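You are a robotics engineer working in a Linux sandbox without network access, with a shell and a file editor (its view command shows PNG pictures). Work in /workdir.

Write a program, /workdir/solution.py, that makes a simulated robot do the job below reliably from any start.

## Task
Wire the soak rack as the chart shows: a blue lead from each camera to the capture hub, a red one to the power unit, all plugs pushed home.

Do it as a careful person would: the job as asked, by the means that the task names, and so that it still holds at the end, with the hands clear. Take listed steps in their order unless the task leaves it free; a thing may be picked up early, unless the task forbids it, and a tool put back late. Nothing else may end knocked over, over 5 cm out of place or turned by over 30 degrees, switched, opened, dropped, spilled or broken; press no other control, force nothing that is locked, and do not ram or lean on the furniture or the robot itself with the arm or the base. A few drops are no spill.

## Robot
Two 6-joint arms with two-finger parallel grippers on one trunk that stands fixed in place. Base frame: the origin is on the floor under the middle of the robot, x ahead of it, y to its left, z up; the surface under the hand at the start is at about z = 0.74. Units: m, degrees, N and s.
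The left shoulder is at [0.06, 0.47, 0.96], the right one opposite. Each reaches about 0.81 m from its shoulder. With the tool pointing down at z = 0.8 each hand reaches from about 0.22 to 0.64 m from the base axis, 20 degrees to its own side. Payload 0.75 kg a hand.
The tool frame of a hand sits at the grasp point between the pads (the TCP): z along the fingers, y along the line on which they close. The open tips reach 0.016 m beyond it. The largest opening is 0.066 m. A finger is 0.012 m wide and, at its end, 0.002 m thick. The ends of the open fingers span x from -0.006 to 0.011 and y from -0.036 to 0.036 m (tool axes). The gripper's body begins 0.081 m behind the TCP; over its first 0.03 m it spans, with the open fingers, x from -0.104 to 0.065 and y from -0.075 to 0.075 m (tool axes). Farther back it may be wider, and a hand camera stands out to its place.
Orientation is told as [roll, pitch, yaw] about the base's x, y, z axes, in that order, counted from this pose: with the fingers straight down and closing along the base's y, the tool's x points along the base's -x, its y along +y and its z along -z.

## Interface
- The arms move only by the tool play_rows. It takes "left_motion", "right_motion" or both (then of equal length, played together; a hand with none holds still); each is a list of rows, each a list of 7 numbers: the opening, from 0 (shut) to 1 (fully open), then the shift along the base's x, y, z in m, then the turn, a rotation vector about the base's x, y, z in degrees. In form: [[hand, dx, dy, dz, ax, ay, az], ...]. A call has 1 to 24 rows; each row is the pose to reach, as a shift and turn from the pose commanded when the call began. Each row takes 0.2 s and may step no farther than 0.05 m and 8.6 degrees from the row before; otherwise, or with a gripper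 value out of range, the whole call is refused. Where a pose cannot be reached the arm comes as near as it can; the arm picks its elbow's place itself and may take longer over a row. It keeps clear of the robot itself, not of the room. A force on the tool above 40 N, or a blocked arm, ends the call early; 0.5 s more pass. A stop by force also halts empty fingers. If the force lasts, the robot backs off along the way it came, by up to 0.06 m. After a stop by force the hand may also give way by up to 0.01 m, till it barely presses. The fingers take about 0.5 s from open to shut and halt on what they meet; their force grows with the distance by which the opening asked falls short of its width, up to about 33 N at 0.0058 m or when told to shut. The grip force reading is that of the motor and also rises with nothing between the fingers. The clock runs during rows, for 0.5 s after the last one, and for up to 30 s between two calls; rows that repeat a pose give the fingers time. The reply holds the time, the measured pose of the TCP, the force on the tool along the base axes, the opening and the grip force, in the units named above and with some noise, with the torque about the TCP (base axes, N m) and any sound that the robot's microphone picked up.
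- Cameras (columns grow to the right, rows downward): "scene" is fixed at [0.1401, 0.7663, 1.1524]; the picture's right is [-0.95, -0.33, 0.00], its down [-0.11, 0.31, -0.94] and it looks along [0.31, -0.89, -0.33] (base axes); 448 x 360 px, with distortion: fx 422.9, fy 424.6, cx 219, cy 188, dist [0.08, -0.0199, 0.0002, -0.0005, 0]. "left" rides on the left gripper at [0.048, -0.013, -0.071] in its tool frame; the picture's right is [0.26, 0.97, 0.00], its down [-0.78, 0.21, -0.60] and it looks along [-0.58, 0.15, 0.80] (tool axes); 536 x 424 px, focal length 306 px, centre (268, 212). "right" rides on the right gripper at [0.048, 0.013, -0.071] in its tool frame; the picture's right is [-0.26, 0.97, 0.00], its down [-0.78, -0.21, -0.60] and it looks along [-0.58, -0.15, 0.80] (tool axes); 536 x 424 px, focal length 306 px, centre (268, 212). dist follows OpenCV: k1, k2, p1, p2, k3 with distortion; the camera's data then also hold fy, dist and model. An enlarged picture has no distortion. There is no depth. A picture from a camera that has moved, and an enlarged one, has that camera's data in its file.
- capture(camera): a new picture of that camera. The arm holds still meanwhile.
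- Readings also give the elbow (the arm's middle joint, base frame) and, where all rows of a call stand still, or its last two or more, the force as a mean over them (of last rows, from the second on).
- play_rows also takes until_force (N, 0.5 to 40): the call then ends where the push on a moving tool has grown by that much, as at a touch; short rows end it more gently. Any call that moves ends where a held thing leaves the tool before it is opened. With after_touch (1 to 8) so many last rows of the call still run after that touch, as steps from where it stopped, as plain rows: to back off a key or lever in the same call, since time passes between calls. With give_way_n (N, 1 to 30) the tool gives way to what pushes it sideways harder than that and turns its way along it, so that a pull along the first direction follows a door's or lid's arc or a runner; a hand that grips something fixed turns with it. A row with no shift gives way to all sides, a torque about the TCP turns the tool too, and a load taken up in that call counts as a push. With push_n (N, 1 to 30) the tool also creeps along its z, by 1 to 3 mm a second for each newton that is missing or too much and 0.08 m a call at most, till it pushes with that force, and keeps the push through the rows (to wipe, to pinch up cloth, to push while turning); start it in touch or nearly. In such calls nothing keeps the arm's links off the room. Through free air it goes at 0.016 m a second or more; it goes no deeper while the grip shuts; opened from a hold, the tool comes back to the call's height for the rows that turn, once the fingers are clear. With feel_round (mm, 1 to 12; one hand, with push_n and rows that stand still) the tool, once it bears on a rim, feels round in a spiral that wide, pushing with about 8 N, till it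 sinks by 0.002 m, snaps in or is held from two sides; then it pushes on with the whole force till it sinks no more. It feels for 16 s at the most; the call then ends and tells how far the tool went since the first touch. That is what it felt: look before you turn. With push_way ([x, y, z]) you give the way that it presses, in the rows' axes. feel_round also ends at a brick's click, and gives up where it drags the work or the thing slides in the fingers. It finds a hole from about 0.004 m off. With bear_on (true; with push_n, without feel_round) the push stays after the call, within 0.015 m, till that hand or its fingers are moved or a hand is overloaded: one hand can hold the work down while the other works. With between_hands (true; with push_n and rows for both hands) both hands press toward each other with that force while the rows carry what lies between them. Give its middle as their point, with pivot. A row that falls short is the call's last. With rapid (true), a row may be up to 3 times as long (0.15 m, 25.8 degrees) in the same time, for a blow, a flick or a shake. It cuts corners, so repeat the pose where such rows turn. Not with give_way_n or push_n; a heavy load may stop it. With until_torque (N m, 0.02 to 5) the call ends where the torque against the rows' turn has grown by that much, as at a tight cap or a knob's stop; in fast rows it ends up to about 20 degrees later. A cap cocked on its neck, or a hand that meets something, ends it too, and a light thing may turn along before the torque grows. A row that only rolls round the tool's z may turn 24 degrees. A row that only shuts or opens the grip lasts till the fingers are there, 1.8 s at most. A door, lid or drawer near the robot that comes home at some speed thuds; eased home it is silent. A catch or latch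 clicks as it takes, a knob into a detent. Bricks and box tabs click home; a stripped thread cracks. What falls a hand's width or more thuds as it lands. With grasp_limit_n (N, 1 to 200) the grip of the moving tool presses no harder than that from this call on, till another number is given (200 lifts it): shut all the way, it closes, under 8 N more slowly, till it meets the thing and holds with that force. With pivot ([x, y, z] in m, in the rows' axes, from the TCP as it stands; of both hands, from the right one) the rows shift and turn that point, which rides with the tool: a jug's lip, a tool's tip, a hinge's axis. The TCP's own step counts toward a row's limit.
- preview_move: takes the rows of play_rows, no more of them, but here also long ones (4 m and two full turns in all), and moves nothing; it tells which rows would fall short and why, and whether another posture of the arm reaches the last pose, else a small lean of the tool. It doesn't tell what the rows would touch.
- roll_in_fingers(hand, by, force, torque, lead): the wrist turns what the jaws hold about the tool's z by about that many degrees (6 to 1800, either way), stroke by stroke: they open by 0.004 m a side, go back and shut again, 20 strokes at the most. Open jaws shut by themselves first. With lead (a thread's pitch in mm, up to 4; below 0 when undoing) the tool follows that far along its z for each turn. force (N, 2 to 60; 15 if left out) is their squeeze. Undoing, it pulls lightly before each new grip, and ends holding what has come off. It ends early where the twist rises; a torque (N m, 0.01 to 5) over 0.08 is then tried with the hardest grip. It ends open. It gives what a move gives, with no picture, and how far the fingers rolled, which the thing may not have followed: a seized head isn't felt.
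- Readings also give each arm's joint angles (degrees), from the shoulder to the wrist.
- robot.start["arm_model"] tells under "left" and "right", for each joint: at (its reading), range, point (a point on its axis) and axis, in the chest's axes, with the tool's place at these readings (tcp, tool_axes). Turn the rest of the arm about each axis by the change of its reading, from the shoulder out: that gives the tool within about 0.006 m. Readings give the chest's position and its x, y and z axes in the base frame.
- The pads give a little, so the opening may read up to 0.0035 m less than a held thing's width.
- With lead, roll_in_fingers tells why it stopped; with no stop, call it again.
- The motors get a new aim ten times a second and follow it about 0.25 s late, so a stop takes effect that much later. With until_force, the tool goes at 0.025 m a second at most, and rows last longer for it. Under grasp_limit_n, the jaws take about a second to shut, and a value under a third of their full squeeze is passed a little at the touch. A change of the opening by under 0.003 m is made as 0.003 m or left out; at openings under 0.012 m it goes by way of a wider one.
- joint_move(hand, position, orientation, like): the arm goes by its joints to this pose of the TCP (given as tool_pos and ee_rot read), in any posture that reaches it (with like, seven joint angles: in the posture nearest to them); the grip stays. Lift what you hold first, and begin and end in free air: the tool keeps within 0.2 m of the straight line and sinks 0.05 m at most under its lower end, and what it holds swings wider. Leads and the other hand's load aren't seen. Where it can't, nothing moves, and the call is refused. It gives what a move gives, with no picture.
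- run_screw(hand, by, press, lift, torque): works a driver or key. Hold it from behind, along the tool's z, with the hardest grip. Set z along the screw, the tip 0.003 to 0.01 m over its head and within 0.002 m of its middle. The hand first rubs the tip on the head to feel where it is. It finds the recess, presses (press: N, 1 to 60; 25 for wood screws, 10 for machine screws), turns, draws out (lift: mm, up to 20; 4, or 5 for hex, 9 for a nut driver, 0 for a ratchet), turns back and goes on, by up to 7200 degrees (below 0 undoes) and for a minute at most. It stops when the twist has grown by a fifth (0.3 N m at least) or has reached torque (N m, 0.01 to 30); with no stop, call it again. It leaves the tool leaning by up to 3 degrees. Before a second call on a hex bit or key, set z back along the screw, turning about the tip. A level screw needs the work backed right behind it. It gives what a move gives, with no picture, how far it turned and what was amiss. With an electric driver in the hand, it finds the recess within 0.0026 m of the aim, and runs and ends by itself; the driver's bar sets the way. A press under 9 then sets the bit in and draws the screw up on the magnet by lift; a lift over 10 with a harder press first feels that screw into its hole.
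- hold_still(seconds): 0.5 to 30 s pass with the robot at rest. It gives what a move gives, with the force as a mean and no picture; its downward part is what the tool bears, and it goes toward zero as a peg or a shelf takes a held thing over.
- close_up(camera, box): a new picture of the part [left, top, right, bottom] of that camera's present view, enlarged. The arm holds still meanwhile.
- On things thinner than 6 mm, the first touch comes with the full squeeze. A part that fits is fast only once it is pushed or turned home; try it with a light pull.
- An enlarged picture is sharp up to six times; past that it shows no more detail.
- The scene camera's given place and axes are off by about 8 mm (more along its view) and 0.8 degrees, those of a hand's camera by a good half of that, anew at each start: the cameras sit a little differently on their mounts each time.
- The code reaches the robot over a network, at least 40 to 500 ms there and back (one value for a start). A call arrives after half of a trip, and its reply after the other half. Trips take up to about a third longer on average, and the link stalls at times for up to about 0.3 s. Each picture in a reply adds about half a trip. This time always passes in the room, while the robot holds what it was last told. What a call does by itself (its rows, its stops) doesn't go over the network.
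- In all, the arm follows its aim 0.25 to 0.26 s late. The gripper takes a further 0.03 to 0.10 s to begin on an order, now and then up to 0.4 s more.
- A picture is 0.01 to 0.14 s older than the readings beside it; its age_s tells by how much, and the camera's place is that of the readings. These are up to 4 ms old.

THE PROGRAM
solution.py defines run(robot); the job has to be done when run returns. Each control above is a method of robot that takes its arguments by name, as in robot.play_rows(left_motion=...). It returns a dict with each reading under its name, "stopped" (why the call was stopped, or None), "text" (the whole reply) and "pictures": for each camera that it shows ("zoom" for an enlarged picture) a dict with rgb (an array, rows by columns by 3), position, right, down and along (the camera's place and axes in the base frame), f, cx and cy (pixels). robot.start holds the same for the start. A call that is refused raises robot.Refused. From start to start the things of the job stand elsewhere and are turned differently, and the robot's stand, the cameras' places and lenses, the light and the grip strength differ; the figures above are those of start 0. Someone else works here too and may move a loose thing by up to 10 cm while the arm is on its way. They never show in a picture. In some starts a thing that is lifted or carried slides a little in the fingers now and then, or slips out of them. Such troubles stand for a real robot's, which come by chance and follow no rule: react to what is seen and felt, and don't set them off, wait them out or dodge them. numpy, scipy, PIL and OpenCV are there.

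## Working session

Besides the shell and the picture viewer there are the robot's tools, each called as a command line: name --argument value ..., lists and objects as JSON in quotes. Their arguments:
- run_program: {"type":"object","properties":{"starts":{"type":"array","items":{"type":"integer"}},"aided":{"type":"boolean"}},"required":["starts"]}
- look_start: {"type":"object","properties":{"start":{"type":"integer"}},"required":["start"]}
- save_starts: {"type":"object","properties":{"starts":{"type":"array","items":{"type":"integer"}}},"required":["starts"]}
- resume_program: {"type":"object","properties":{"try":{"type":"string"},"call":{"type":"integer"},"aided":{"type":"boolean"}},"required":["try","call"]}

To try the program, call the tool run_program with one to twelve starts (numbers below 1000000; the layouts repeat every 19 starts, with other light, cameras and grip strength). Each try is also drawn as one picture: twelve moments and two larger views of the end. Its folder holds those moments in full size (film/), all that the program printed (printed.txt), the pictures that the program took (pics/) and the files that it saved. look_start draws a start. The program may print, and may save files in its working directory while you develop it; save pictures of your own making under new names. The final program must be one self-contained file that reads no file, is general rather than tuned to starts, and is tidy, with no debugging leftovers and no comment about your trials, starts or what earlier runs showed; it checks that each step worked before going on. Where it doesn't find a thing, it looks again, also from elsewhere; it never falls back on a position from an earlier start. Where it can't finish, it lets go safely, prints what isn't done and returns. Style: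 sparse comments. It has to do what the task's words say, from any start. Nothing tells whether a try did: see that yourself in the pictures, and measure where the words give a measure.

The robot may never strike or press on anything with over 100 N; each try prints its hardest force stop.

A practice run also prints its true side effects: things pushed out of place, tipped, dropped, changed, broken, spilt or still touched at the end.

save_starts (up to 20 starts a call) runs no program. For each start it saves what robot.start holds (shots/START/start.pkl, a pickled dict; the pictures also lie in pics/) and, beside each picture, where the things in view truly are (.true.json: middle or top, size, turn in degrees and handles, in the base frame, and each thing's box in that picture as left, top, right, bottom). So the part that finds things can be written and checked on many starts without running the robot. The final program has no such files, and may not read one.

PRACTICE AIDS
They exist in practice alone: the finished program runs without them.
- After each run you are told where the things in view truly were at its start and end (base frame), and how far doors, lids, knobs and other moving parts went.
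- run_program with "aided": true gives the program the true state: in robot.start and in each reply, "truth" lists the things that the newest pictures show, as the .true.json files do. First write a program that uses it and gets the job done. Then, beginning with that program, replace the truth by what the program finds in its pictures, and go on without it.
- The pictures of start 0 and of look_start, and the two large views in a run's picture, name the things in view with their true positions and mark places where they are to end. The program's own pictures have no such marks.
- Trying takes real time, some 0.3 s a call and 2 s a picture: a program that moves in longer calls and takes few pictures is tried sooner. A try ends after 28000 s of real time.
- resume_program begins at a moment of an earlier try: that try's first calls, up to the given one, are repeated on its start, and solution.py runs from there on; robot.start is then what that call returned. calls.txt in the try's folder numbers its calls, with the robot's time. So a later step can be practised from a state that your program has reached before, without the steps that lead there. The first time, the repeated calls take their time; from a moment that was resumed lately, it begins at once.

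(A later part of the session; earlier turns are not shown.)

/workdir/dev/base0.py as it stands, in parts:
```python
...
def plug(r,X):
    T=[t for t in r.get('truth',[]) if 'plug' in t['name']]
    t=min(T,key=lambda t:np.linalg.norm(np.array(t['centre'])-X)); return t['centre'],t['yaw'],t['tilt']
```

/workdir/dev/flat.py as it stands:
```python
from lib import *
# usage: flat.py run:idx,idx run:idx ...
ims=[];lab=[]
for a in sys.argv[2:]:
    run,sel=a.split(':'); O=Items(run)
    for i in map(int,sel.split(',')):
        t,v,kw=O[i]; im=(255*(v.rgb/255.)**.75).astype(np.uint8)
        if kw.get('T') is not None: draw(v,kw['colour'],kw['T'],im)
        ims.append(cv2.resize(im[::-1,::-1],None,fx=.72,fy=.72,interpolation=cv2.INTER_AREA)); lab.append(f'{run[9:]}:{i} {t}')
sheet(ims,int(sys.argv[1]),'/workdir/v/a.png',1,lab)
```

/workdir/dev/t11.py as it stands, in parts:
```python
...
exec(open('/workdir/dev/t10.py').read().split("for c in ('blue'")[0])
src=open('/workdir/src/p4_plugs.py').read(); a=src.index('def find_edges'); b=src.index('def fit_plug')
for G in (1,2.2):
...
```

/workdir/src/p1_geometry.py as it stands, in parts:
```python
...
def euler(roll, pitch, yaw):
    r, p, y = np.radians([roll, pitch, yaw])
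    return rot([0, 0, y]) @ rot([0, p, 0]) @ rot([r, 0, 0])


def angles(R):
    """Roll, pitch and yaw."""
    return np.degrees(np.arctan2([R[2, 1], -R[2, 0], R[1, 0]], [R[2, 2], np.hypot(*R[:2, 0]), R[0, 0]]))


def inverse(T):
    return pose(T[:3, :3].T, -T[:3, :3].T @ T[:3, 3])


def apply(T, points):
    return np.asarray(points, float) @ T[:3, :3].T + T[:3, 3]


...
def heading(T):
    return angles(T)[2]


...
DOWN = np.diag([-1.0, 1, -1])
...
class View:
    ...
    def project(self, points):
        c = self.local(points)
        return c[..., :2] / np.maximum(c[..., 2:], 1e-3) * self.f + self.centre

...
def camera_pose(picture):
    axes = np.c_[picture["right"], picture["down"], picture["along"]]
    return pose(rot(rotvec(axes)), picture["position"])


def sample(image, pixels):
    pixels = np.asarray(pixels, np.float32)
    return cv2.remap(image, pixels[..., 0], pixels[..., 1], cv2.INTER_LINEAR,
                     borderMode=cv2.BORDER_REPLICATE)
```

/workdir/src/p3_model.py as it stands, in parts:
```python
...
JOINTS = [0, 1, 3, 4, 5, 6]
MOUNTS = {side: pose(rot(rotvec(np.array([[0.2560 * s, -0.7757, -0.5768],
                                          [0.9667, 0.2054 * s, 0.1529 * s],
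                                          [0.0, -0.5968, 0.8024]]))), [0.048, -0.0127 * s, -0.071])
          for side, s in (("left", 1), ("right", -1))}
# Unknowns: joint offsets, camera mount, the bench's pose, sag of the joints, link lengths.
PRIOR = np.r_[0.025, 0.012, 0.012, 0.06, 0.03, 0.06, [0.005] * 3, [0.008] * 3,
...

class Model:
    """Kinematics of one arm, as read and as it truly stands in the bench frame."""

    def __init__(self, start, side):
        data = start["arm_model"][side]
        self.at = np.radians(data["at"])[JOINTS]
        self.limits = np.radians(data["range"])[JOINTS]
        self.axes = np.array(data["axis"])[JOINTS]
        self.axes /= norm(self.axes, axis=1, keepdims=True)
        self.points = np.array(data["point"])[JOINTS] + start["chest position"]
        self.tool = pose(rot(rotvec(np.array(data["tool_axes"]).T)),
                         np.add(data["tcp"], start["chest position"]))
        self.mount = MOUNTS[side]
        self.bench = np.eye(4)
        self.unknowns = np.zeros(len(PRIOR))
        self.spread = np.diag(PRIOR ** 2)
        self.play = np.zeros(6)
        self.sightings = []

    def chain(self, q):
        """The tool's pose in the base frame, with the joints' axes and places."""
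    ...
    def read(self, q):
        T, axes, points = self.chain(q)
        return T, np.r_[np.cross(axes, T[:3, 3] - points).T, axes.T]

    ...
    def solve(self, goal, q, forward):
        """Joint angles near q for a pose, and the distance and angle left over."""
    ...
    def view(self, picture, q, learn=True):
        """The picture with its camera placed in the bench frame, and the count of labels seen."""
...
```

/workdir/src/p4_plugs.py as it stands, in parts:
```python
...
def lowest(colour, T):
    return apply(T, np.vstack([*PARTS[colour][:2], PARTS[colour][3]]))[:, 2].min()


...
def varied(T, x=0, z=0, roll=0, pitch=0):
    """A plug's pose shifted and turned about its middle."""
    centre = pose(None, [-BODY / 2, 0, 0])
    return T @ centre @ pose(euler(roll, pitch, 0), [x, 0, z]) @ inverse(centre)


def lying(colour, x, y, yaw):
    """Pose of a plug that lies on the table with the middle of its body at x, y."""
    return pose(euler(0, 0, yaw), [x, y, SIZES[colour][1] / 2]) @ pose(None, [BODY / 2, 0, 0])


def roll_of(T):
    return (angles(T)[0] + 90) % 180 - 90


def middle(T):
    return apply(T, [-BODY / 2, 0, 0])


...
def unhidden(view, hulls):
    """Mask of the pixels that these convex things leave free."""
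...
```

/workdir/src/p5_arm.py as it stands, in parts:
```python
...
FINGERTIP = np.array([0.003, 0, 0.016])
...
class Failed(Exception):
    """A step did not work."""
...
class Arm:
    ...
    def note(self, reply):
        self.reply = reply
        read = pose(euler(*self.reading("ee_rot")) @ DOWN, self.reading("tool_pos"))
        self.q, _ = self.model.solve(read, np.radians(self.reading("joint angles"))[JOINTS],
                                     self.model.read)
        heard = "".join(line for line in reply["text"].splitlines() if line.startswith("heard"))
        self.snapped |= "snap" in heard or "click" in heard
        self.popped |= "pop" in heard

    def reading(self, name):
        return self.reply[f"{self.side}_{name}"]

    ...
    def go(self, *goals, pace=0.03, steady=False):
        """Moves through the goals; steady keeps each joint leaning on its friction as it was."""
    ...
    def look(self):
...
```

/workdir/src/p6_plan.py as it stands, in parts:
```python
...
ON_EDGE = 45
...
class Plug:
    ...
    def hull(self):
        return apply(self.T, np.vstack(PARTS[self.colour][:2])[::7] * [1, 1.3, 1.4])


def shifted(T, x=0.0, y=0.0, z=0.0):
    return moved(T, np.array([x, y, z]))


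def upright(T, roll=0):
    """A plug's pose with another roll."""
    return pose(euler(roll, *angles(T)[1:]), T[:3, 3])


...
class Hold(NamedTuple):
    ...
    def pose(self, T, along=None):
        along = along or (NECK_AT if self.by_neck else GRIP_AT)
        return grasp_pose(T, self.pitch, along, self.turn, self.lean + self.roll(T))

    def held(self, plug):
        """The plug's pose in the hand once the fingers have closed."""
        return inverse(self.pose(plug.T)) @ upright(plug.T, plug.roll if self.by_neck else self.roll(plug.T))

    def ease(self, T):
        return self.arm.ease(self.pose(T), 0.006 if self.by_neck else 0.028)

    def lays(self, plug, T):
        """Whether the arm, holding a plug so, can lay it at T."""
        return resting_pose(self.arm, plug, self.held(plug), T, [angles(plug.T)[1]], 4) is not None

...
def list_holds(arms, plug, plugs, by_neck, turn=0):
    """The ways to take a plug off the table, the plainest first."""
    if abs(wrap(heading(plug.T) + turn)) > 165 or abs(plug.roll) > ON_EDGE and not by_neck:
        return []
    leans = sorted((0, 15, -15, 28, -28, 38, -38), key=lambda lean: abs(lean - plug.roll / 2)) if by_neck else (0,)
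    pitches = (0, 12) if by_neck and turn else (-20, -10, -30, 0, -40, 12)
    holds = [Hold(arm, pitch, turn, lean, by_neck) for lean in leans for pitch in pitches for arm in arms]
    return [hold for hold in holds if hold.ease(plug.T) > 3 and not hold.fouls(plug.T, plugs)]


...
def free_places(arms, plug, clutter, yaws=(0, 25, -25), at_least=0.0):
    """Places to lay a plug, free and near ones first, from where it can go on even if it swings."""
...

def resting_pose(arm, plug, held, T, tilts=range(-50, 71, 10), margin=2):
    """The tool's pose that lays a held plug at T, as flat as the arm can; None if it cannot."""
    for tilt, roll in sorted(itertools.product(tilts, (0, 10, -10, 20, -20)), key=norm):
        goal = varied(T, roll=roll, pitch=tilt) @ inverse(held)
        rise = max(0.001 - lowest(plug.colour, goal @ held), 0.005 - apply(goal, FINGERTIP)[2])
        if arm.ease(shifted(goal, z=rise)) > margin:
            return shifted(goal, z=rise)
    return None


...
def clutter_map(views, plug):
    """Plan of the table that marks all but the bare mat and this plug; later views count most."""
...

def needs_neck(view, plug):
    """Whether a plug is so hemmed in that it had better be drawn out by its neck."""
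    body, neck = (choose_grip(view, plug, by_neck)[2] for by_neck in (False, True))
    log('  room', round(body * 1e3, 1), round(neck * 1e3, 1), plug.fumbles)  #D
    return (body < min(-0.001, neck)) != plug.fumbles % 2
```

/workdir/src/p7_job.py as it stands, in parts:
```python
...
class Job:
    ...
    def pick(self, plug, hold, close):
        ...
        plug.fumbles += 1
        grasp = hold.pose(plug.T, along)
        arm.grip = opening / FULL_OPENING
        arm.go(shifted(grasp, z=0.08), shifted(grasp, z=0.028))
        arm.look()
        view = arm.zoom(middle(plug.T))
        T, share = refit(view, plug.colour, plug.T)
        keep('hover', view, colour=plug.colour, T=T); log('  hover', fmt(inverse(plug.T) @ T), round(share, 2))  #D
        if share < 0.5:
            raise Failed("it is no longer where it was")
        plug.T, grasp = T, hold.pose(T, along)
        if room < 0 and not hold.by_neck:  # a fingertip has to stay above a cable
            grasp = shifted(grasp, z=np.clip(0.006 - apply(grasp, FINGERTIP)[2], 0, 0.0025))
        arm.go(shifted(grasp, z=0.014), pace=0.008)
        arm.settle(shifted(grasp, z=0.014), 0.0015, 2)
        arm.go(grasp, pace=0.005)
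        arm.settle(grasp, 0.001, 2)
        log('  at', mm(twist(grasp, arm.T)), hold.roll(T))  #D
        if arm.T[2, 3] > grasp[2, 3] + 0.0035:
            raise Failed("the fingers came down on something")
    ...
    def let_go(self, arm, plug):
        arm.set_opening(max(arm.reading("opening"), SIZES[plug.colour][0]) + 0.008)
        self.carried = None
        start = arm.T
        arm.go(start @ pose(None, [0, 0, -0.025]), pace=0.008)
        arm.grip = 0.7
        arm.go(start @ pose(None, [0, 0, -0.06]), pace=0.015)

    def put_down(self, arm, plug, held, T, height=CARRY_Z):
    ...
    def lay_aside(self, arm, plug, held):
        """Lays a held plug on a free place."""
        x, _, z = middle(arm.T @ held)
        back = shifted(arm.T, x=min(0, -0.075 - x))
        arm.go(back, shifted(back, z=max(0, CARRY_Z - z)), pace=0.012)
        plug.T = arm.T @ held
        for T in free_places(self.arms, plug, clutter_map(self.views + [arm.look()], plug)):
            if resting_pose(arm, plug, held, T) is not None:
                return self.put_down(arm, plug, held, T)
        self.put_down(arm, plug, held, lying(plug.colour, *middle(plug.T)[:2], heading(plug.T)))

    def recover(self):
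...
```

run_program --starts '[24,8]' --aided true

```text
start 24: the program ran to its end; ended at 44 s after 20 calls; force stops 0; side effects: none; picture: runs/027_start24/film.png
truly, at the start (base frame, m): data lead middle [0.269, 0.266, 0.742]; data plug middle [0.385, 0.251, 0.745], turned -109.0 degrees; data plug middle [0.369, 0.206, 0.745], turned -109.0 degrees; data lead middle [0.372, 0.105, 0.743]; data plug middle [0.477, 0.154, 0.745], turned -75.0 degrees; data plug middle [0.489, 0.108, 0.745], turned -76.0 degrees; data lead middle [0.367, 0.044, 0.742]; data plug middle [0.481, 0.064, 0.745], turned -88.0 degrees; data plug middle [0.48, 0.017, 0.745], turned -94.0 degrees; data lead middle [0.352, -0.082, 0.742]; data plug middle [0.463, -0.045, 0.745], turned -84.0 degrees; data plug middle [0.468, -0.093, 0.745], turned -84.0 degrees; power lead middle [0.341, -0.189, 0.742]; power plug middle [0.449, -0.141, 0.746], turned -74.0 degrees; power plug middle [0.453, -0.186, 0.746], turned -91.0 degrees; power lead middle [0.301, -0.247, 0.743]
truly, at the end (base frame, m): data lead middle [0.269, 0.266, 0.742]; data plug middle [0.385, 0.251, 0.745], turned -109.0 degrees; data plug middle [0.369, 0.206, 0.745], turned -109.0 degrees; data lead middle [0.372, 0.105, 0.743]; data plug middle [0.477, 0.154, 0.745], turned -75.0 degrees; data plug middle [0.489, 0.108, 0.745], turned -76.0 degrees; data lead middle [0.367, 0.044, 0.742]; data plug middle [0.481, 0.064, 0.745], turned -88.0 degrees; data plug middle [0.48, 0.017, 0.745], turned -94.0 degrees; data lead middle [0.352, -0.082, 0.742]; data plug middle [0.463, -0.045, 0.745], turned -84.0 degrees; data plug middle [0.468, -0.093, 0.745], turned -84.0 degrees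; power lead middle [0.341, -0.189, 0.742]; power plug middle [0.449, -0.141, 0.746], turned -74.0 degrees; power plug middle [0.453, -0.186, 0.746], turned -91.0 degrees; power lead middle [0.301, -0.247, 0.743]
start left [ 1.1  0.   0.2  0.   0.  -0. ]
cap left [ 1.  -0.1  0.1 -0.   0.  -0. ]
park left [ 1.1  0.1  0.   0.  -0.  -0. ]
go left [ 0.7  0.4 -0.1 -0.   0.  -0. ]
start right [-5.8 -1.1  6.6 -0.  -0.  -0. ]
cap right [-5.9 -1.1  6.7 -0.  -0.1 -0.1]
park right [-5.9 -0.7  6.8  0.   0.  -0. ]
go right [-5.9 -1.5  6.8 -0.  -0.1 -0. ]

start 8: the program ran to its end; ended at 33 s after 20 calls; force stops 0; side effects: none; picture: runs/027_start8/film.png
truly, at the start (base frame, m): data lead middle [0.338, 0.394, 0.742]; data plug middle [0.453, 0.372, 0.745], turned -113.0 degrees; data plug middle [0.434, 0.328, 0.745], turned -113.0 degrees; data lead middle [0.36, 0.221, 0.742]; data plug middle [0.469, 0.261, 0.745], turned -82.0 degrees; data plug middle [0.476, 0.213, 0.745], turned -82.0 degrees; data lead middle [0.355, 0.148, 0.742]; data plug middle [0.47, 0.167, 0.745], turned -93.0 degrees; data plug middle [0.468, 0.119, 0.745], turned -93.0 degrees; data lead middle [0.321, 0.075, 0.742]; data plug middle [0.437, 0.08, 0.745], turned -99.0 degrees; data plug middle [0.429, 0.033, 0.745], turned -99.0 degrees; power lead middle [0.353, -0.101, 0.742]; power plug middle [0.451, -0.038, 0.746], turned -73.0 degrees; power plug middle [0.468, -0.082, 0.746], turned -70.0 degrees; power lead middle [0.342, -0.121, 0.745]
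truly, at the end (base frame, m): data lead middle [0.338, 0.394, 0.742]; data plug middle [0.453, 0.372, 0.745], turned -113.0 degrees; data plug middle [0.434, 0.328, 0.745], turned -113.0 degrees; data lead middle [0.36, 0.221, 0.742]; data plug middle [0.469, 0.261, 0.745], turned -82.0 degrees; data plug middle [0.476, 0.213, 0.745], turned -82.0 degrees; data lead middle [0.355, 0.148, 0.742]; data plug middle [0.47, 0.167, 0.745], turned -93.0 degrees; data plug middle [0.468, 0.119, 0.745], turned -93.0 degrees; data lead middle [0.321, 0.075, 0.742]; data plug middle [0.437, 0.08, 0.745], turned -99.0 degrees; data plug middle [0.429, 0.033, 0.745], turned -99.0 degrees; power lead middle [0.353, -0.101, 0.742]; power plug middle [0.451, -0.038, 0.746], turned -73.0 degrees; power plug middle [0.468, -0.082, 0.746], turned -70.0 degrees; power lead middle [0.342, -0.121, 0.745]
start left [-0.5  1.4  0.4  0.   0.1  0. ]
cap left [-0.5  1.4  0.4  0.   0.1  0.1]
park left [-0.5  1.2  0.3  0.   0.  -0. ]
go left [-0.8  0.4  0.6 -0.  -0.   0.1]
start right [ 0.4 -1.1 -0.5 -0.   0.   0. ]
cap right [ 0.4 -1.  -0.5  0.   0.   0.1]
park right [-0.1 -1.1 -0.5 -0.   0.1  0. ]
go right [ 0.5 -1.1 -0.8 -0.   0.1  0.1]
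```

```bash
cd /workdir; python3 - <<'E'
p='src/p3_model.py'; s=open(p).read()
a=s.index("MOUNTS = {"); b=s.index("# Unknowns:")
s=s[:a]+s[b:]
s=s.replace("        self.mount = MOUNTS[side]\n","        self.mount = inverse(read_pose(start, side)) @ camera_pose(start[\"pictures\"][side])\n")
s=s.replace('''class Model:
''','''def read_pose(reply, side):
    return pose(euler(*reply[f"{side}_ee_rot"]) @ DOWN, reply[f"{side}_tool_pos"])


class Model:
''')
open(p,'w').write(s)
p='src/p5_arm.py'; s=open(p).read()
old='''        read = pose(euler(*self.reading("ee_rot")) @ DOWN, self.reading("tool_pos"))
        self.q, _ = self.model.solve(read, np.radians(self.reading("joint angles"))[JOINTS],
                                     self.model.read)
'''
new='''        q = np.radians(self.reading("joint angles"))[JOINTS]
        self.q, _ = self.model.solve(read_pose(reply, self.side), q, self.model.read)
'''
assert old in s
open(p,'w').write(s.replace(old,new))
E
cd runs; grep -n "camera C" 024_start32/log.txt | cut -c1-150;  awk '/== blue plug for camera C/{f=1} f' 024_start32/log.txt | grep -vE "step|push|slack" | cut -c1-200 | head -110
```

```text
124:blue plug for camera C [-166.9  113.2    4.6    0.9    0.5   16.5] -0.018
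128:red plug for camera C [-166.2 -201.7    5.7   -0.2    0.3   20. ] -0.052
257:== blue plug for camera C [-166.6  112.5    4.1    2.7    0.8   42.8] t 968.2 pic 103
260:  moved blue plug for camera C [-166.6  112.5    4.1    2.7    0.8   42.8] [-117.3  219.8    5.     0.    -0.   178.8] 0.7
266:== blue plug for camera C [-116.7  217.6    7.1   90.7   13.9  176. ] t 1059.3 pic 119
276:== blue plug for camera C [-120.9  212.9   66.8  -89.4   14.6  175.9] t 1190.7 pic 123
279:  moved blue plug for camera C [-120.9  212.9   66.8  -89.4   14.6  175.9] [-112.5  224.5    5.     0.    -0.  -171.1] 0.71
289:== blue plug for camera C [ -89.2  223.    68.6  -89.3   11.3 -177.3] t 1387.1 pic 141
292:  moved blue plug for camera C [ -89.2  223.    68.6  -89.3   11.3 -177.3] [-73.2 230.2   5.    0.2   0.9 177.9] 0.72
302:== blue plug for camera C [-187.9   38.     5.     0.    -0.   -30. ] t 1497.7 pic 159
305:  moved blue plug for camera C [-187.9   38.     5.     0.    -0.   -30. ] [-204.8  129.7    5.     0.    -0.   -84.9] 0.8
317:== blue plug for camera C [-204.1  130.     5.     0.    -0.   -84.7] t 1630.0 pic 176
393:== red plug for camera C [-166.2 -201.8    5.4    0.4    0.2   19.4] t 1814.0 pic 194
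581:== blue plug for camera C [-198.8  131.4    7.6   86.9   -0.3  -76.8] t 2293.1 pic 249
590:== blue plug for camera C [-186.  105.    5.    0.   -0.    0.] t 2341.8 pic 253
== blue plug for camera C [-166.6  112.5    4.1    2.7    0.8   42.8] t 968.2 pic 103
  leaning [-119.8   75.8    8.     0.    -0.     0. ] 0.0 0.0
  close [-166.6  112.5    4.1    2.7    0.8   42.8] 0.0 False
  moved blue plug for camera C [-166.6  112.5    4.1    2.7    0.8   42.8] [-117.3  219.8    5.     0.    -0.   178.8] 0.7
  leaning [-116.7  217.6    7.1   90.7   13.9  176. ] 0.85 0.53
  close [-116.7  217.6    7.1   90.7   13.9  176. ] 0.85 False
  room -0.2 6.0 0
  plan None
  FAILED it lies out of reach
== blue plug for camera C [-116.7  217.6    7.1   90.7   13.9  176. ] t 1059.3 pic 119
  close [-116.7  217.6    6.6   88.4   15.   176.5] 0.87 True
  room -1.3 11.0 0
  plan False
  relay left 0 180 38 True [-157.9   97.     5.     0.    -0.    30. ]
  grip -37 16 11.0
  hover [-0.4  1.7 -0.4  2.8 -0.7 -0.3] 0.88
  at [ 0.36 -0.2   0.47 -0.02  0.37  0.06] 0
  closed 0.0048
  FAILED it cannot be laid there
== blue plug for camera C [-120.9  212.9   66.8  -89.4   14.6  175.9] t 1190.7 pic 123
  leaning [-112.3  225.     5.4   88.4   11.3 -175.8] 0.88 0.2
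  close [-94.4 211.3  74.  179.5 -15.9   3.1] 0.2 False
  moved blue plug for camera C [-120.9  212.9   66.8  -89.4   14.6  175.9] [-112.5  224.5    5.     0.    -0.  -171.1] 0.71
  close [-112.4  224.7    6.4  -91.1    9.9 -175.6] 0.84 False
  room -0.3 6.3 0
  plan None
  relay left 0 180 38 True [-187.9   38.     5.     0.    -0.   -30. ]
  grip -37 16 6.3
  hover [-0.4 -1.6  0.1  2.2  0.9  2. ] 0.89
  at [ 0.39 -1.34  0.73 -0.06 -0.18 -0.4 ] 0
  closed 0.0052
  FAILED it cannot be laid there
== blue plug for camera C [ -89.2  223.    68.6  -89.3   11.3 -177.3] t 1387.1 pic 141
  leaning [ -85.7  234.3   15.9   62.8   20.2 -179. ] 0.92 0.03
  close [-62.2 225.3  74.  176.2 -11.1   3.6] 0.03 False
  moved blue plug for camera C [ -89.2  223.    68.6  -89.3   11.3 -177.3] [-73.2 230.2   5.    0.2   0.9 177.9] 0.72
  leaning [ -85.8  234.3   17.7   63.8   20.6 -179. ] 0.92 0.58
  close [ -85.8  234.3   17.7   63.8   20.6 -179. ] 0.92 True
  room -2.0 6.9 0
  plan False
  relay left 0 180 0 True [-187.9   38.     5.     0.    -0.   -30. ]
  grip -37 16 6.9
  hover [-0.3  0.4  0.3  0.4  0.5 -0.7] 0.92
  at [ 0.22 -0.1  -0.82  0.16 -0.11  0.  ] 0
  closed 0.0048
== blue plug for camera C [-187.9   38.     5.     0.    -0.   -30. ] t 1497.7 pic 159
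  leaning [-124.2   55.2    8.     0.    -0.     0. ] 0.0 0.0
  close [-187.9   38.     5.     0.    -0.   -30. ] 0.0 False
  moved blue plug for camera C [-187.9   38.     5.     0.    -0.   -30. ] [-204.8  129.7    5.     0.    -0.   -84.9] 0.8
  close [-201.   132.7    2.8   -4.4    3.6  -82.5] 0.87 True
  room 11.5 5.0 0
  plan None
  relay left -20 0 0 False [-187.3   50.9    5.     0.    -0.    25. ]
  grip -14 30 11.5
  hover [ 0.9 -4.1  5.  81.4 -4.2 -2.8] 0.9
  at [ 0.11  1.42 -0.94  0.34  0.19  0.3 ] 30.0
  closed 0.0084
  FAILED the fingers closed to 8 mm
      STOP stopped in row 3 (left hand): the force on the tool passed its limit a [-224.   145.8   28.7  148.8   17.7   83.9] [-3.3, 0.9, 5.7]
      anchor left [-0.16  1.47  0.39 -0.38  0.09  0.65] None
== blue plug for camera C [-204.1  130.     5.     0.    -0.   -84.7] t 1630.0 pic 176
  close [-198.8  131.4    7.6   86.9   -0.3  -76.8] 0.99 True
  room 21.0 11.0 1
  plan False
  relay left 0 0 38 True [-186.  105.    5.    0.   -0.    0.]
  grip -37 16 11.0
  hover [-0. -0.  2. 90. -0. -0.] 0.0
  FAILED it is no longer where it was
== red plug for power unit port 3 [-168.5 -180.6    5.7    0.4    0.   -22. ] t 1652.1 pic 179
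  close [-168.3 -181.3    5.2   -2.9   -1.3  -22. ] 0.98 True
  room 8.7 27.6 0
  plan ('right', np.float64(-23.28395667525911))
  grip -14 26 8.7
  hover [-0.3  0.5  1.2  0.9  0.8 -0. ] 1.0
  at [ 0.46 -0.49  0.33 -0.14 -0.3   0.05] 0.0
  closed 0.0104
  held [-0.1  0.6  1.4 -0.   0.4  0. ] 0.89 labels 3 play [ 0.01  0.01 -0.01  0.01 -0.03  0.  ] tip in plug [-14.48  -0.58  -5.03]
  lined [25.52  0.35 -1.93 -0.02 -0.75  0.18] 14
       ['heard: snap']
  home [ 0.5  0.   0.2  0.  -0.4 -0.1] 0.94
== red plug for camera B [-165.7 -121.7    5.3   -0.6    0.2  -10.2] t 1707.6 pic 184
  close [-162.  -100.9    5.4    0.3   -1.3   55. ] 0.99 True
  room 21.1 52.8 0
  plan ('right', np.float64(-23.261752453860336))
  grip -14 26 21.1
  hover [-0.6  0.3  1.4  0.3  1.5 -0.4] 1.0
  at [ 1.09  0.33  0.84  0.41 -0.35 -0.21] 0.0
  closed 0.0104
  held [ 0.3  0.4 -1.1 -0.  -0.4  0.2] 1.0 labels 2 play [-0.01 -0.01 -0.   -0.02  0.02  0.  ] tip in plug [-15.31  -0.37  -2.96]
  lined [25.26 -0.51  0.46  0.15  0.6  -0.41] 9
       ['heard: snap']
  home [ 0.9  0.1  0.1  0.2  0.1 -0.6] 1.0
== red plug for power unit port 4 [-169.9 -251.5    5.5    0.5   -0.4    8.8] t 1762.1 pic 189
  close [-169.6 -250.6    5.2    2.9   -0.1    8.7] 0.98 True
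  room 20.7 26.0 0
  plan ('right', np.float64(-15.134265236935716))
  grip -14 26 20.7
  hover [-0.6  0.3  1.3  0.3  0.2  0. ] 1.0
  at [-1.06 -0.45  0.07 -0.2  -0.21 -0.26] 0.0
  closed 0.0104
  held [ 0.4  0.6 -0.5 -0.1  1.2  0.3] 0.88 labels 4 play [-0.01  0.01 -0.   -0.01 -0.    0.01] tip in plug [-13.27  -0.55  -3.73]
  lined [25.34 -1.32  0.8   0.06 -1.21 -0.3 ] 14
       ['heard: snap']
  home [ 0.5 -0.   0.1  0.  -0.3 -0.4] 0.98
== red plug for camera C [-166.2 -201.8    5.4    0.4    0.2   19.4] t 1814.0 pic 194
  close [-168.5 -189.5    5.2   -2.1   -0.4   52.2] 1.0 True
  room 20.6 17.5 0
  plan ('right', np.float64(-15.366642468714714))
  grip -14 26 20.6
  hover [-0.4  0.1  1.3 -2.8  0.3 -0. ] 1.0
```

```bash
cd /workdir/dev; python3 flat.py 4 024_start32:102,103,117,118,121,122,156,157,173,174,175,178
```

```text
(no output)
```

View /workdir/v/a.png

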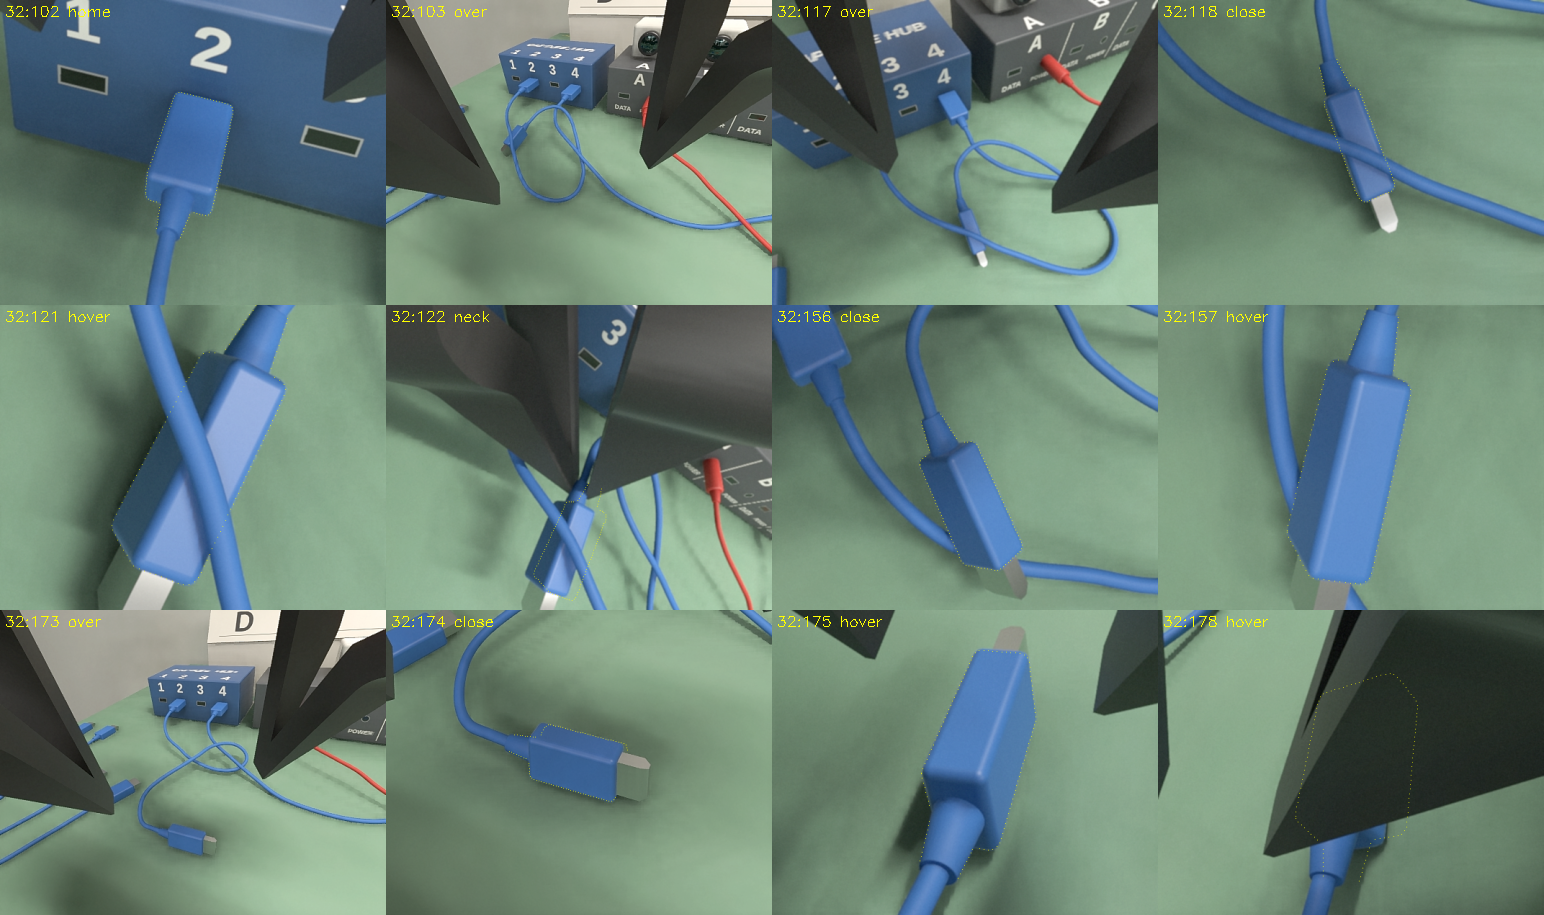

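```bash
cd /workdir/runs; grep -B22 -A8 FAILED 024_start31/log.txt | cut -c1-200; echo; grep -B14 -A8 FAILED 024_start23/log.txt | cut -c1-200; echo;  grep -B10 -A5 FAILED 024_start27/log.txt | cut -c1-200;  echo; grep -B18 -A3 "sits badly" 024_start32/log.txt | cut -c1-200
```

```text
  held [-1.   0.3 -0.6 -0.  -1.6  0.4] 1.0 labels 3 play [ 0.    0.    0.   -0.    0.   -0.01] tip in plug [-12.91  -0.19  -1.56]
  lined [27.9   0.03  1.61  0.15  1.53  0.05] 8
    step [-12.11   0.12  -0.15] [-14.0, -14.1, 2.4]
    step [-7.06 -0.34 -0.14] [-13.1, -14.3, 2.1]
    step [-3.98  0.51  0.22] [-14.9, -14.3, 2.7]
    step [-0.47  0.3  -0.08] [-14.9, -16.1, 3.5]
    step [ 0.6   0.86 -0.93] [-3.0, -1.5, 4.7]
    step [ 0.6   0.84 -0.89] [-14.6, -15.0, 4.7]
    push 3 [ 3.1   0.49 -0.87] [-0.36 -0.18 -0.09] [-14.6, -11.1, 2.3] False
    push 6.5 [ 5.45  1.05 -1.2 ] [-0.56 -0.23  0.2 ] [-10.5, -2.5, 3.7] False
       ['heard: snap']
    push 10 [10.39  0.65 -1.51] [-0.63 -0.13 -0.18] [-30.8, -18.6, 2.2] True
    slack [ 9.87  0.26 -0.25]
  home [ 0.7 -0.   0.3  0.1 -0.3 -0.5] 1.0
== blue plug for hub port 1 [-164.2  276.5    4.6   -0.5   -0.6  -21.1] t 1218.5 pic 121
  close [-164.   275.8    5.2    1.5   -1.9  -22.1] 0.99 True
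  room 16.5 23.0 0
  plan ('left', np.float64(-16.908221072705473))
  grip -14 30 16.5
  hover [-0.1  0.2 -0.  -1.6  3.   0. ] 1.0
  at [ 1.49 -1.96  0.34 -0.38 -0.43 -0.42] 0.0
      STOP stopped in row 1 (left hand): the force on the tool passed its limit a [-177.9  282.4   18.2  179.9   17.   157.7] [1.1, -1.8, 0.6]
  FAILED the left arm stopped in row 1 (left hand): the force on the tool passed its limit at 40 N (the readings are from after the stop); the commanded pose is now the measured one
      anchor left [-0.27  1.25  0.09 -0.32 -0.44  0.22] None
== blue plug for hub port 1 [-161.2  275.6    5.     0.    -0.   -22.3] t 1247.4 pic 124
  close [-162.3  275.     3.8    0.2    0.5  -23.8] 0.98 True
  room 17.0 23.1 1
  plan False
  relay left -10 0 0 True [-126.  285.    5.    0.   -0.    0.]
  grip -37 16 23.1
  hover [ 0.  -0.   1.1 -0.2 -0.2 -0. ] 0.99

    slack [ 9.12 -0.57  0.08]
  home [ 0.5  0.  -0.1 -0.4  0.2 -0.1] 1.0
== blue plug for hub port 3 [-139.6  279.8    4.3    0.3    1.4   69.5] t 1962.1 pic 210
  leaning [-108.3  235.6    8.     0.    -0.     0. ] 0.0 0.0
  close [-139.6  279.8    4.3    0.3    1.4   69.5] 0.0 False
  moved blue plug for hub port 3 [-139.6  279.8    4.3    0.3    1.4   69.5] [-195.6  234.8    4.7   -1.4    0.3   13.1] 0.99
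  close [-195.9  236.     8.3  119.6    0.2   13. ] 1.0 True
  room 21.0 12.7 0
  plan None
  relay left 12 0 -38 True [-186.  -90.    5.    0.   -0.    0.]
  grip -37 16 12.7
  hover [ 0.3  1.  -0.1 -0.   0.2  0.5] 0.93
  at [-0.52  0.11 -1.34  0.35 -0.08 -0.11] 0
  closed 0.0079
  FAILED a pose is out of the left arm's reach
== blue plug for hub port 3 [-186.  -90.    5.    0.   -0.    0.] t 2100.4 pic 228
  moved blue plug for hub port 3 [-186.  -90.    5.    0.   -0.    0.] [-174.8  -72.5    5.2   -1.8    0.3  -16.7] 1.0
  close [-175.1  -72.5    5.6   -8.2    4.2  -15.7] 0.99 True
  room 21.0 6.0 0
  plan ('left', np.float64(-17.799661993677756))
  grip -14 30 21.0
  hover [ 0.1 -0.4  0.5  1.   1.8  0.6] 1.0
  at [-0.18 -0.43  0.72 -0.08  0.17 -0.16] 0.0

  home [ 0.3  0.2 -0.1  0.1  0.1 -0.2] 0.99
== red plug for power unit port 4 [-162.7 -261.4    5.4   -0.4    0.3   -5.3] t 1324.2 pic 136
  close [-162.7 -262.     4.9   -1.1   -0.1   -6.4] 0.98 True
  room 20.0 26.5 0
  plan ('right', np.float64(-18.135527045557808))
  grip -14 26 20.0
  hover [-0.5  0.3  1.5  2.   2.6 -0. ] 1.0
  at [ 1.85  0.73  1.06  0.08 -0.39  0.25] 0.0
  closed 0.0105
      STOP stopped in row 7 (right hand): the held thing left the tool; the comma [-137.5 -272.    95.2 -179.9   19.   176.2] [3.4, 3.5, 0.2]
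  FAILED the right arm stopped in row 7 (right hand): the held thing left the tool; the commanded pose is now the measured one
      anchor right [-0.28  1.43  0.06  0.15 -0.27 -0.09] None
== red plug for power unit port 4 [-119.2 -273.3    6.     0.    -0.    -3.8] t 1357.7 pic 139
  moved red plug for power unit port 4 [-119.2 -273.3    6.     0.    -0.    -3.8] [-146.6 -256.2    5.3   -0.6    0.3    0.7] 1.0
  close [-146.5 -256.2    4.4   -6.4   -0.9    0.9] 0.99 True
  room 1.7014117173470118e+38 1.7014117173470118e+38 0
  plan ('right', np.float64(-15.879497922674426))
  grip -14 26 1.7014117173470118e+38
  hover [-0.3 -0.4  2.3 -1.5  0.9  0.2] 1.0
  at [ 0.59  1.61  1.43  0.25 -0.17  0.2 ] 0.0
  closed 0.0105
  held [ -1.3   0.6   0.8  -0.5 -17.3   1.3] 0.91 labels 3 play [-0.01  0.    0.   -0.    0.01  0.01] tip in plug [-14.51  -0.32  -1.79]
  FAILED it sits badly in the fingers
== red plug for power unit port 4 [-111. -330.    6.    0.   -0.    0.] t 1400.3 pic 143
  close [-110.7 -329.8    5.    -3.7    1.1   -0.2] 0.98 True
  room 20.7 25.3 0
  plan ('right', np.float64(-13.916541863858917))
  grip -14 26 20.7

    step [ 0.51 -0.6   0.13] [-10.9, 3.5, 2.7]
    step [ 1.09 -1.    0.11] [-14.2, 5.7, 2.4]
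    push 3 [ 2.94 -0.07  0.08] [ 0.07 -0.15 -0.39] [-19.3, 5.9, 5.3] False
    push 6.5 [ 5.19 -0.02  0.13] [ 0.07  0.05 -0.29] [-23.5, 6.1, 7.1] False
       ['heard: snap']
    push 10 [9.7  0.29 0.33] [ 0.47  0.55 -0.43] [-21.6, 3.3, 2.3] True
    push 10 [9.89 0.29 0.04] [ 0.19  0.14 -0.27] [-32.4, 8.7, 7.3] True
    slack [ 9.57 -0.29  0.22]
  home [ 0.2 -0.2 -0.4  0.8  0.3 -0.2] 0.99
== blue plug for camera B [-167.3  229.6    3.5   -7.     0.7  -23.8] t 1924.8 pic 205
  close [-168.3  223.3    5.4    2.5   -1.3  -42.3] 0.98 True
  room 19.6 12.6 0
  plan ('left', np.float64(-16.252069314932406))
  grip -14 30 19.6
  hover [-0.   0.3 -0.4 -2.7  2.1 -0.2] 1.0
  at [ 0.18 -0.94  0.15 -0.03 -0.1  -0.22] 0.0
  closed 0.0148
  held [ -1.   -0.2   1.7  -0.5 -36.4   0.4] 0.86 labels 2 play [0.   0.   0.   0.01 0.   0.  ] tip in plug [-13.93   0.27   4.3 ]
  FAILED it sits badly in the fingers
== blue plug for camera B [-156.  105.    5.    0.   -0.    0.] t 1975.8 pic 209
  close [-157.6   94.7    3.6    1.5   -0.   -31.6] 0.99 True
  room 21.0 7.1 0
```

```bash
cd /workdir; python3 - <<'E'
def sub(p,old,new):
    s=open(p).read(); assert s.count(old)==1,(p,old,s.count(old)); open(p,'w').write(s.replace(old,new))
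P4,P6,P7='src/p4_plugs.py','src/p6_plan.py','src/p7_job.py'
sub(P4,'''def roll_of(T):
    return (angles(T)[0] + 90) % 180 - 90
''','''def roll_of(T, near=0):
    """A plug is the same either way up; of its two rolls, the one nearest to this."""
    return near + (angles(T)[0] - near + 90) % 180 - 90
''')
sub(P6,'''        return inverse(self.pose(plug.T)) @ upright(plug.T, plug.roll if self.by_neck else self.roll(plug.T))
''','''        keeps_roll = self.by_neck and plug.colour == "blue"
        roll = roll_of(plug.T, self.lean) if keeps_roll else self.roll(plug.T)
        return inverse(self.pose(plug.T)) @ upright(plug.T, roll)
''')
sub(P6,'''    leans = sorted((0, 15, -15, 28, -28, 38, -38), key=lambda lean: abs(lean - plug.roll / 2)) if by_neck else (0,)
''','''    leans = sorted((0, 15, -15, 28, -28, 38, -38) if by_neck else (0,),
                   key=lambda lean: np.hypot(lean, (plug.roll - lean + 90) % 180 - 90))
''')
sub(P6,'''def resting_pose(arm, plug, held, T, tilts=range(-50, 71, 10), margin=2):
    """The tool's pose that lays a held plug at T, as flat as the arm can; None if it cannot."""
    for tilt, roll in sorted(itertools.product(tilts, (0, 10, -10, 20, -20)), key=norm):
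        goal = varied(T, roll=roll, pitch=tilt) @ inverse(held)
        rise = max(0.001 - lowest(plug.colour, goal @ held), 0.005 - apply(goal, FINGERTIP)[2])
        if arm.ease(shifted(goal, z=rise)) > margin:
            return shifted(goal, z=rise)
    return None
''','''def grounded(plug, held, hand):
    """The tool's pose at the height where the held plug or a fingertip is just above the table."""
    return shifted(hand, z=max(0.001 - lowest(plug.colour, hand @ held), 0.005 - apply(hand, FINGERTIP)[2]))


def resting_pose(arm, plug, held, T, tilts=range(-50, 71, 10), margin=2):
    """The tool's pose that lays a held plug at T, as flat as the arm can; None if it cannot."""
    for tilt, roll in sorted(itertools.product((*tilts, angles(plug.T)[1]), (0, 10, -10, 20, -20)), key=norm):
        goal = grounded(plug, held, varied(T, roll=roll, pitch=tilt) @ inverse(held))
        if arm.ease(goal) > margin:
            return goal
    return None
''')
sub(P6,"self.held(plug), T, [angles(plug.T)[1]], 4) is not None","self.held(plug), T, (), 4) is not None")
sub(P6,'''def needs_neck(view, plug):''','''def in_sight(view, plug):
    return sample(unhidden(view, view.fingers), view.project(plug.hull())[None]).mean() > 0.4


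def needs_neck(view, plug):''')
sub(P7,'''        if share < 0.5:
            raise Failed("it is no longer where it was")
        plug.T, grasp = T, hold.pose(T, along)
''','''        if share < 0.5 and (in_sight(view, plug) or not hold.by_neck):
            raise Failed("it is no longer where it was")
        T = plug.T = plug.T if share < 0.5 else T
        if abs(plug.roll) > ON_EDGE + 10 and not hold.by_neck:
            raise Failed("it stands on its edge")
        grasp = hold.pose(T, along)
''')
sub(P7,'''        for T in free_places(self.arms, plug, clutter_map(self.views + [arm.look()], plug)):
            if resting_pose(arm, plug, held, T) is not None:
                return self.put_down(arm, plug, held, T)
        self.put_down(arm, plug, held, lying(plug.colour, *middle(plug.T)[:2], heading(plug.T)))
''','''        places = free_places(self.arms, plug, clutter_map(self.views + [arm.look()], plug))
        below = lying(plug.colour, *middle(plug.T)[:2], heading(plug.T))
        for T in itertools.chain(itertools.islice(places, 40), [below]):
            if resting_pose(arm, plug, held, T) is not None:
                return self.put_down(arm, plug, held, T)
        arm.go(grounded(plug, held, arm.T), pace=0.008)
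        plug.T = below
        self.let_go(arm, plug)
''')
E
./mk.sh dev/dbg.py
```

```text
(no output)
```

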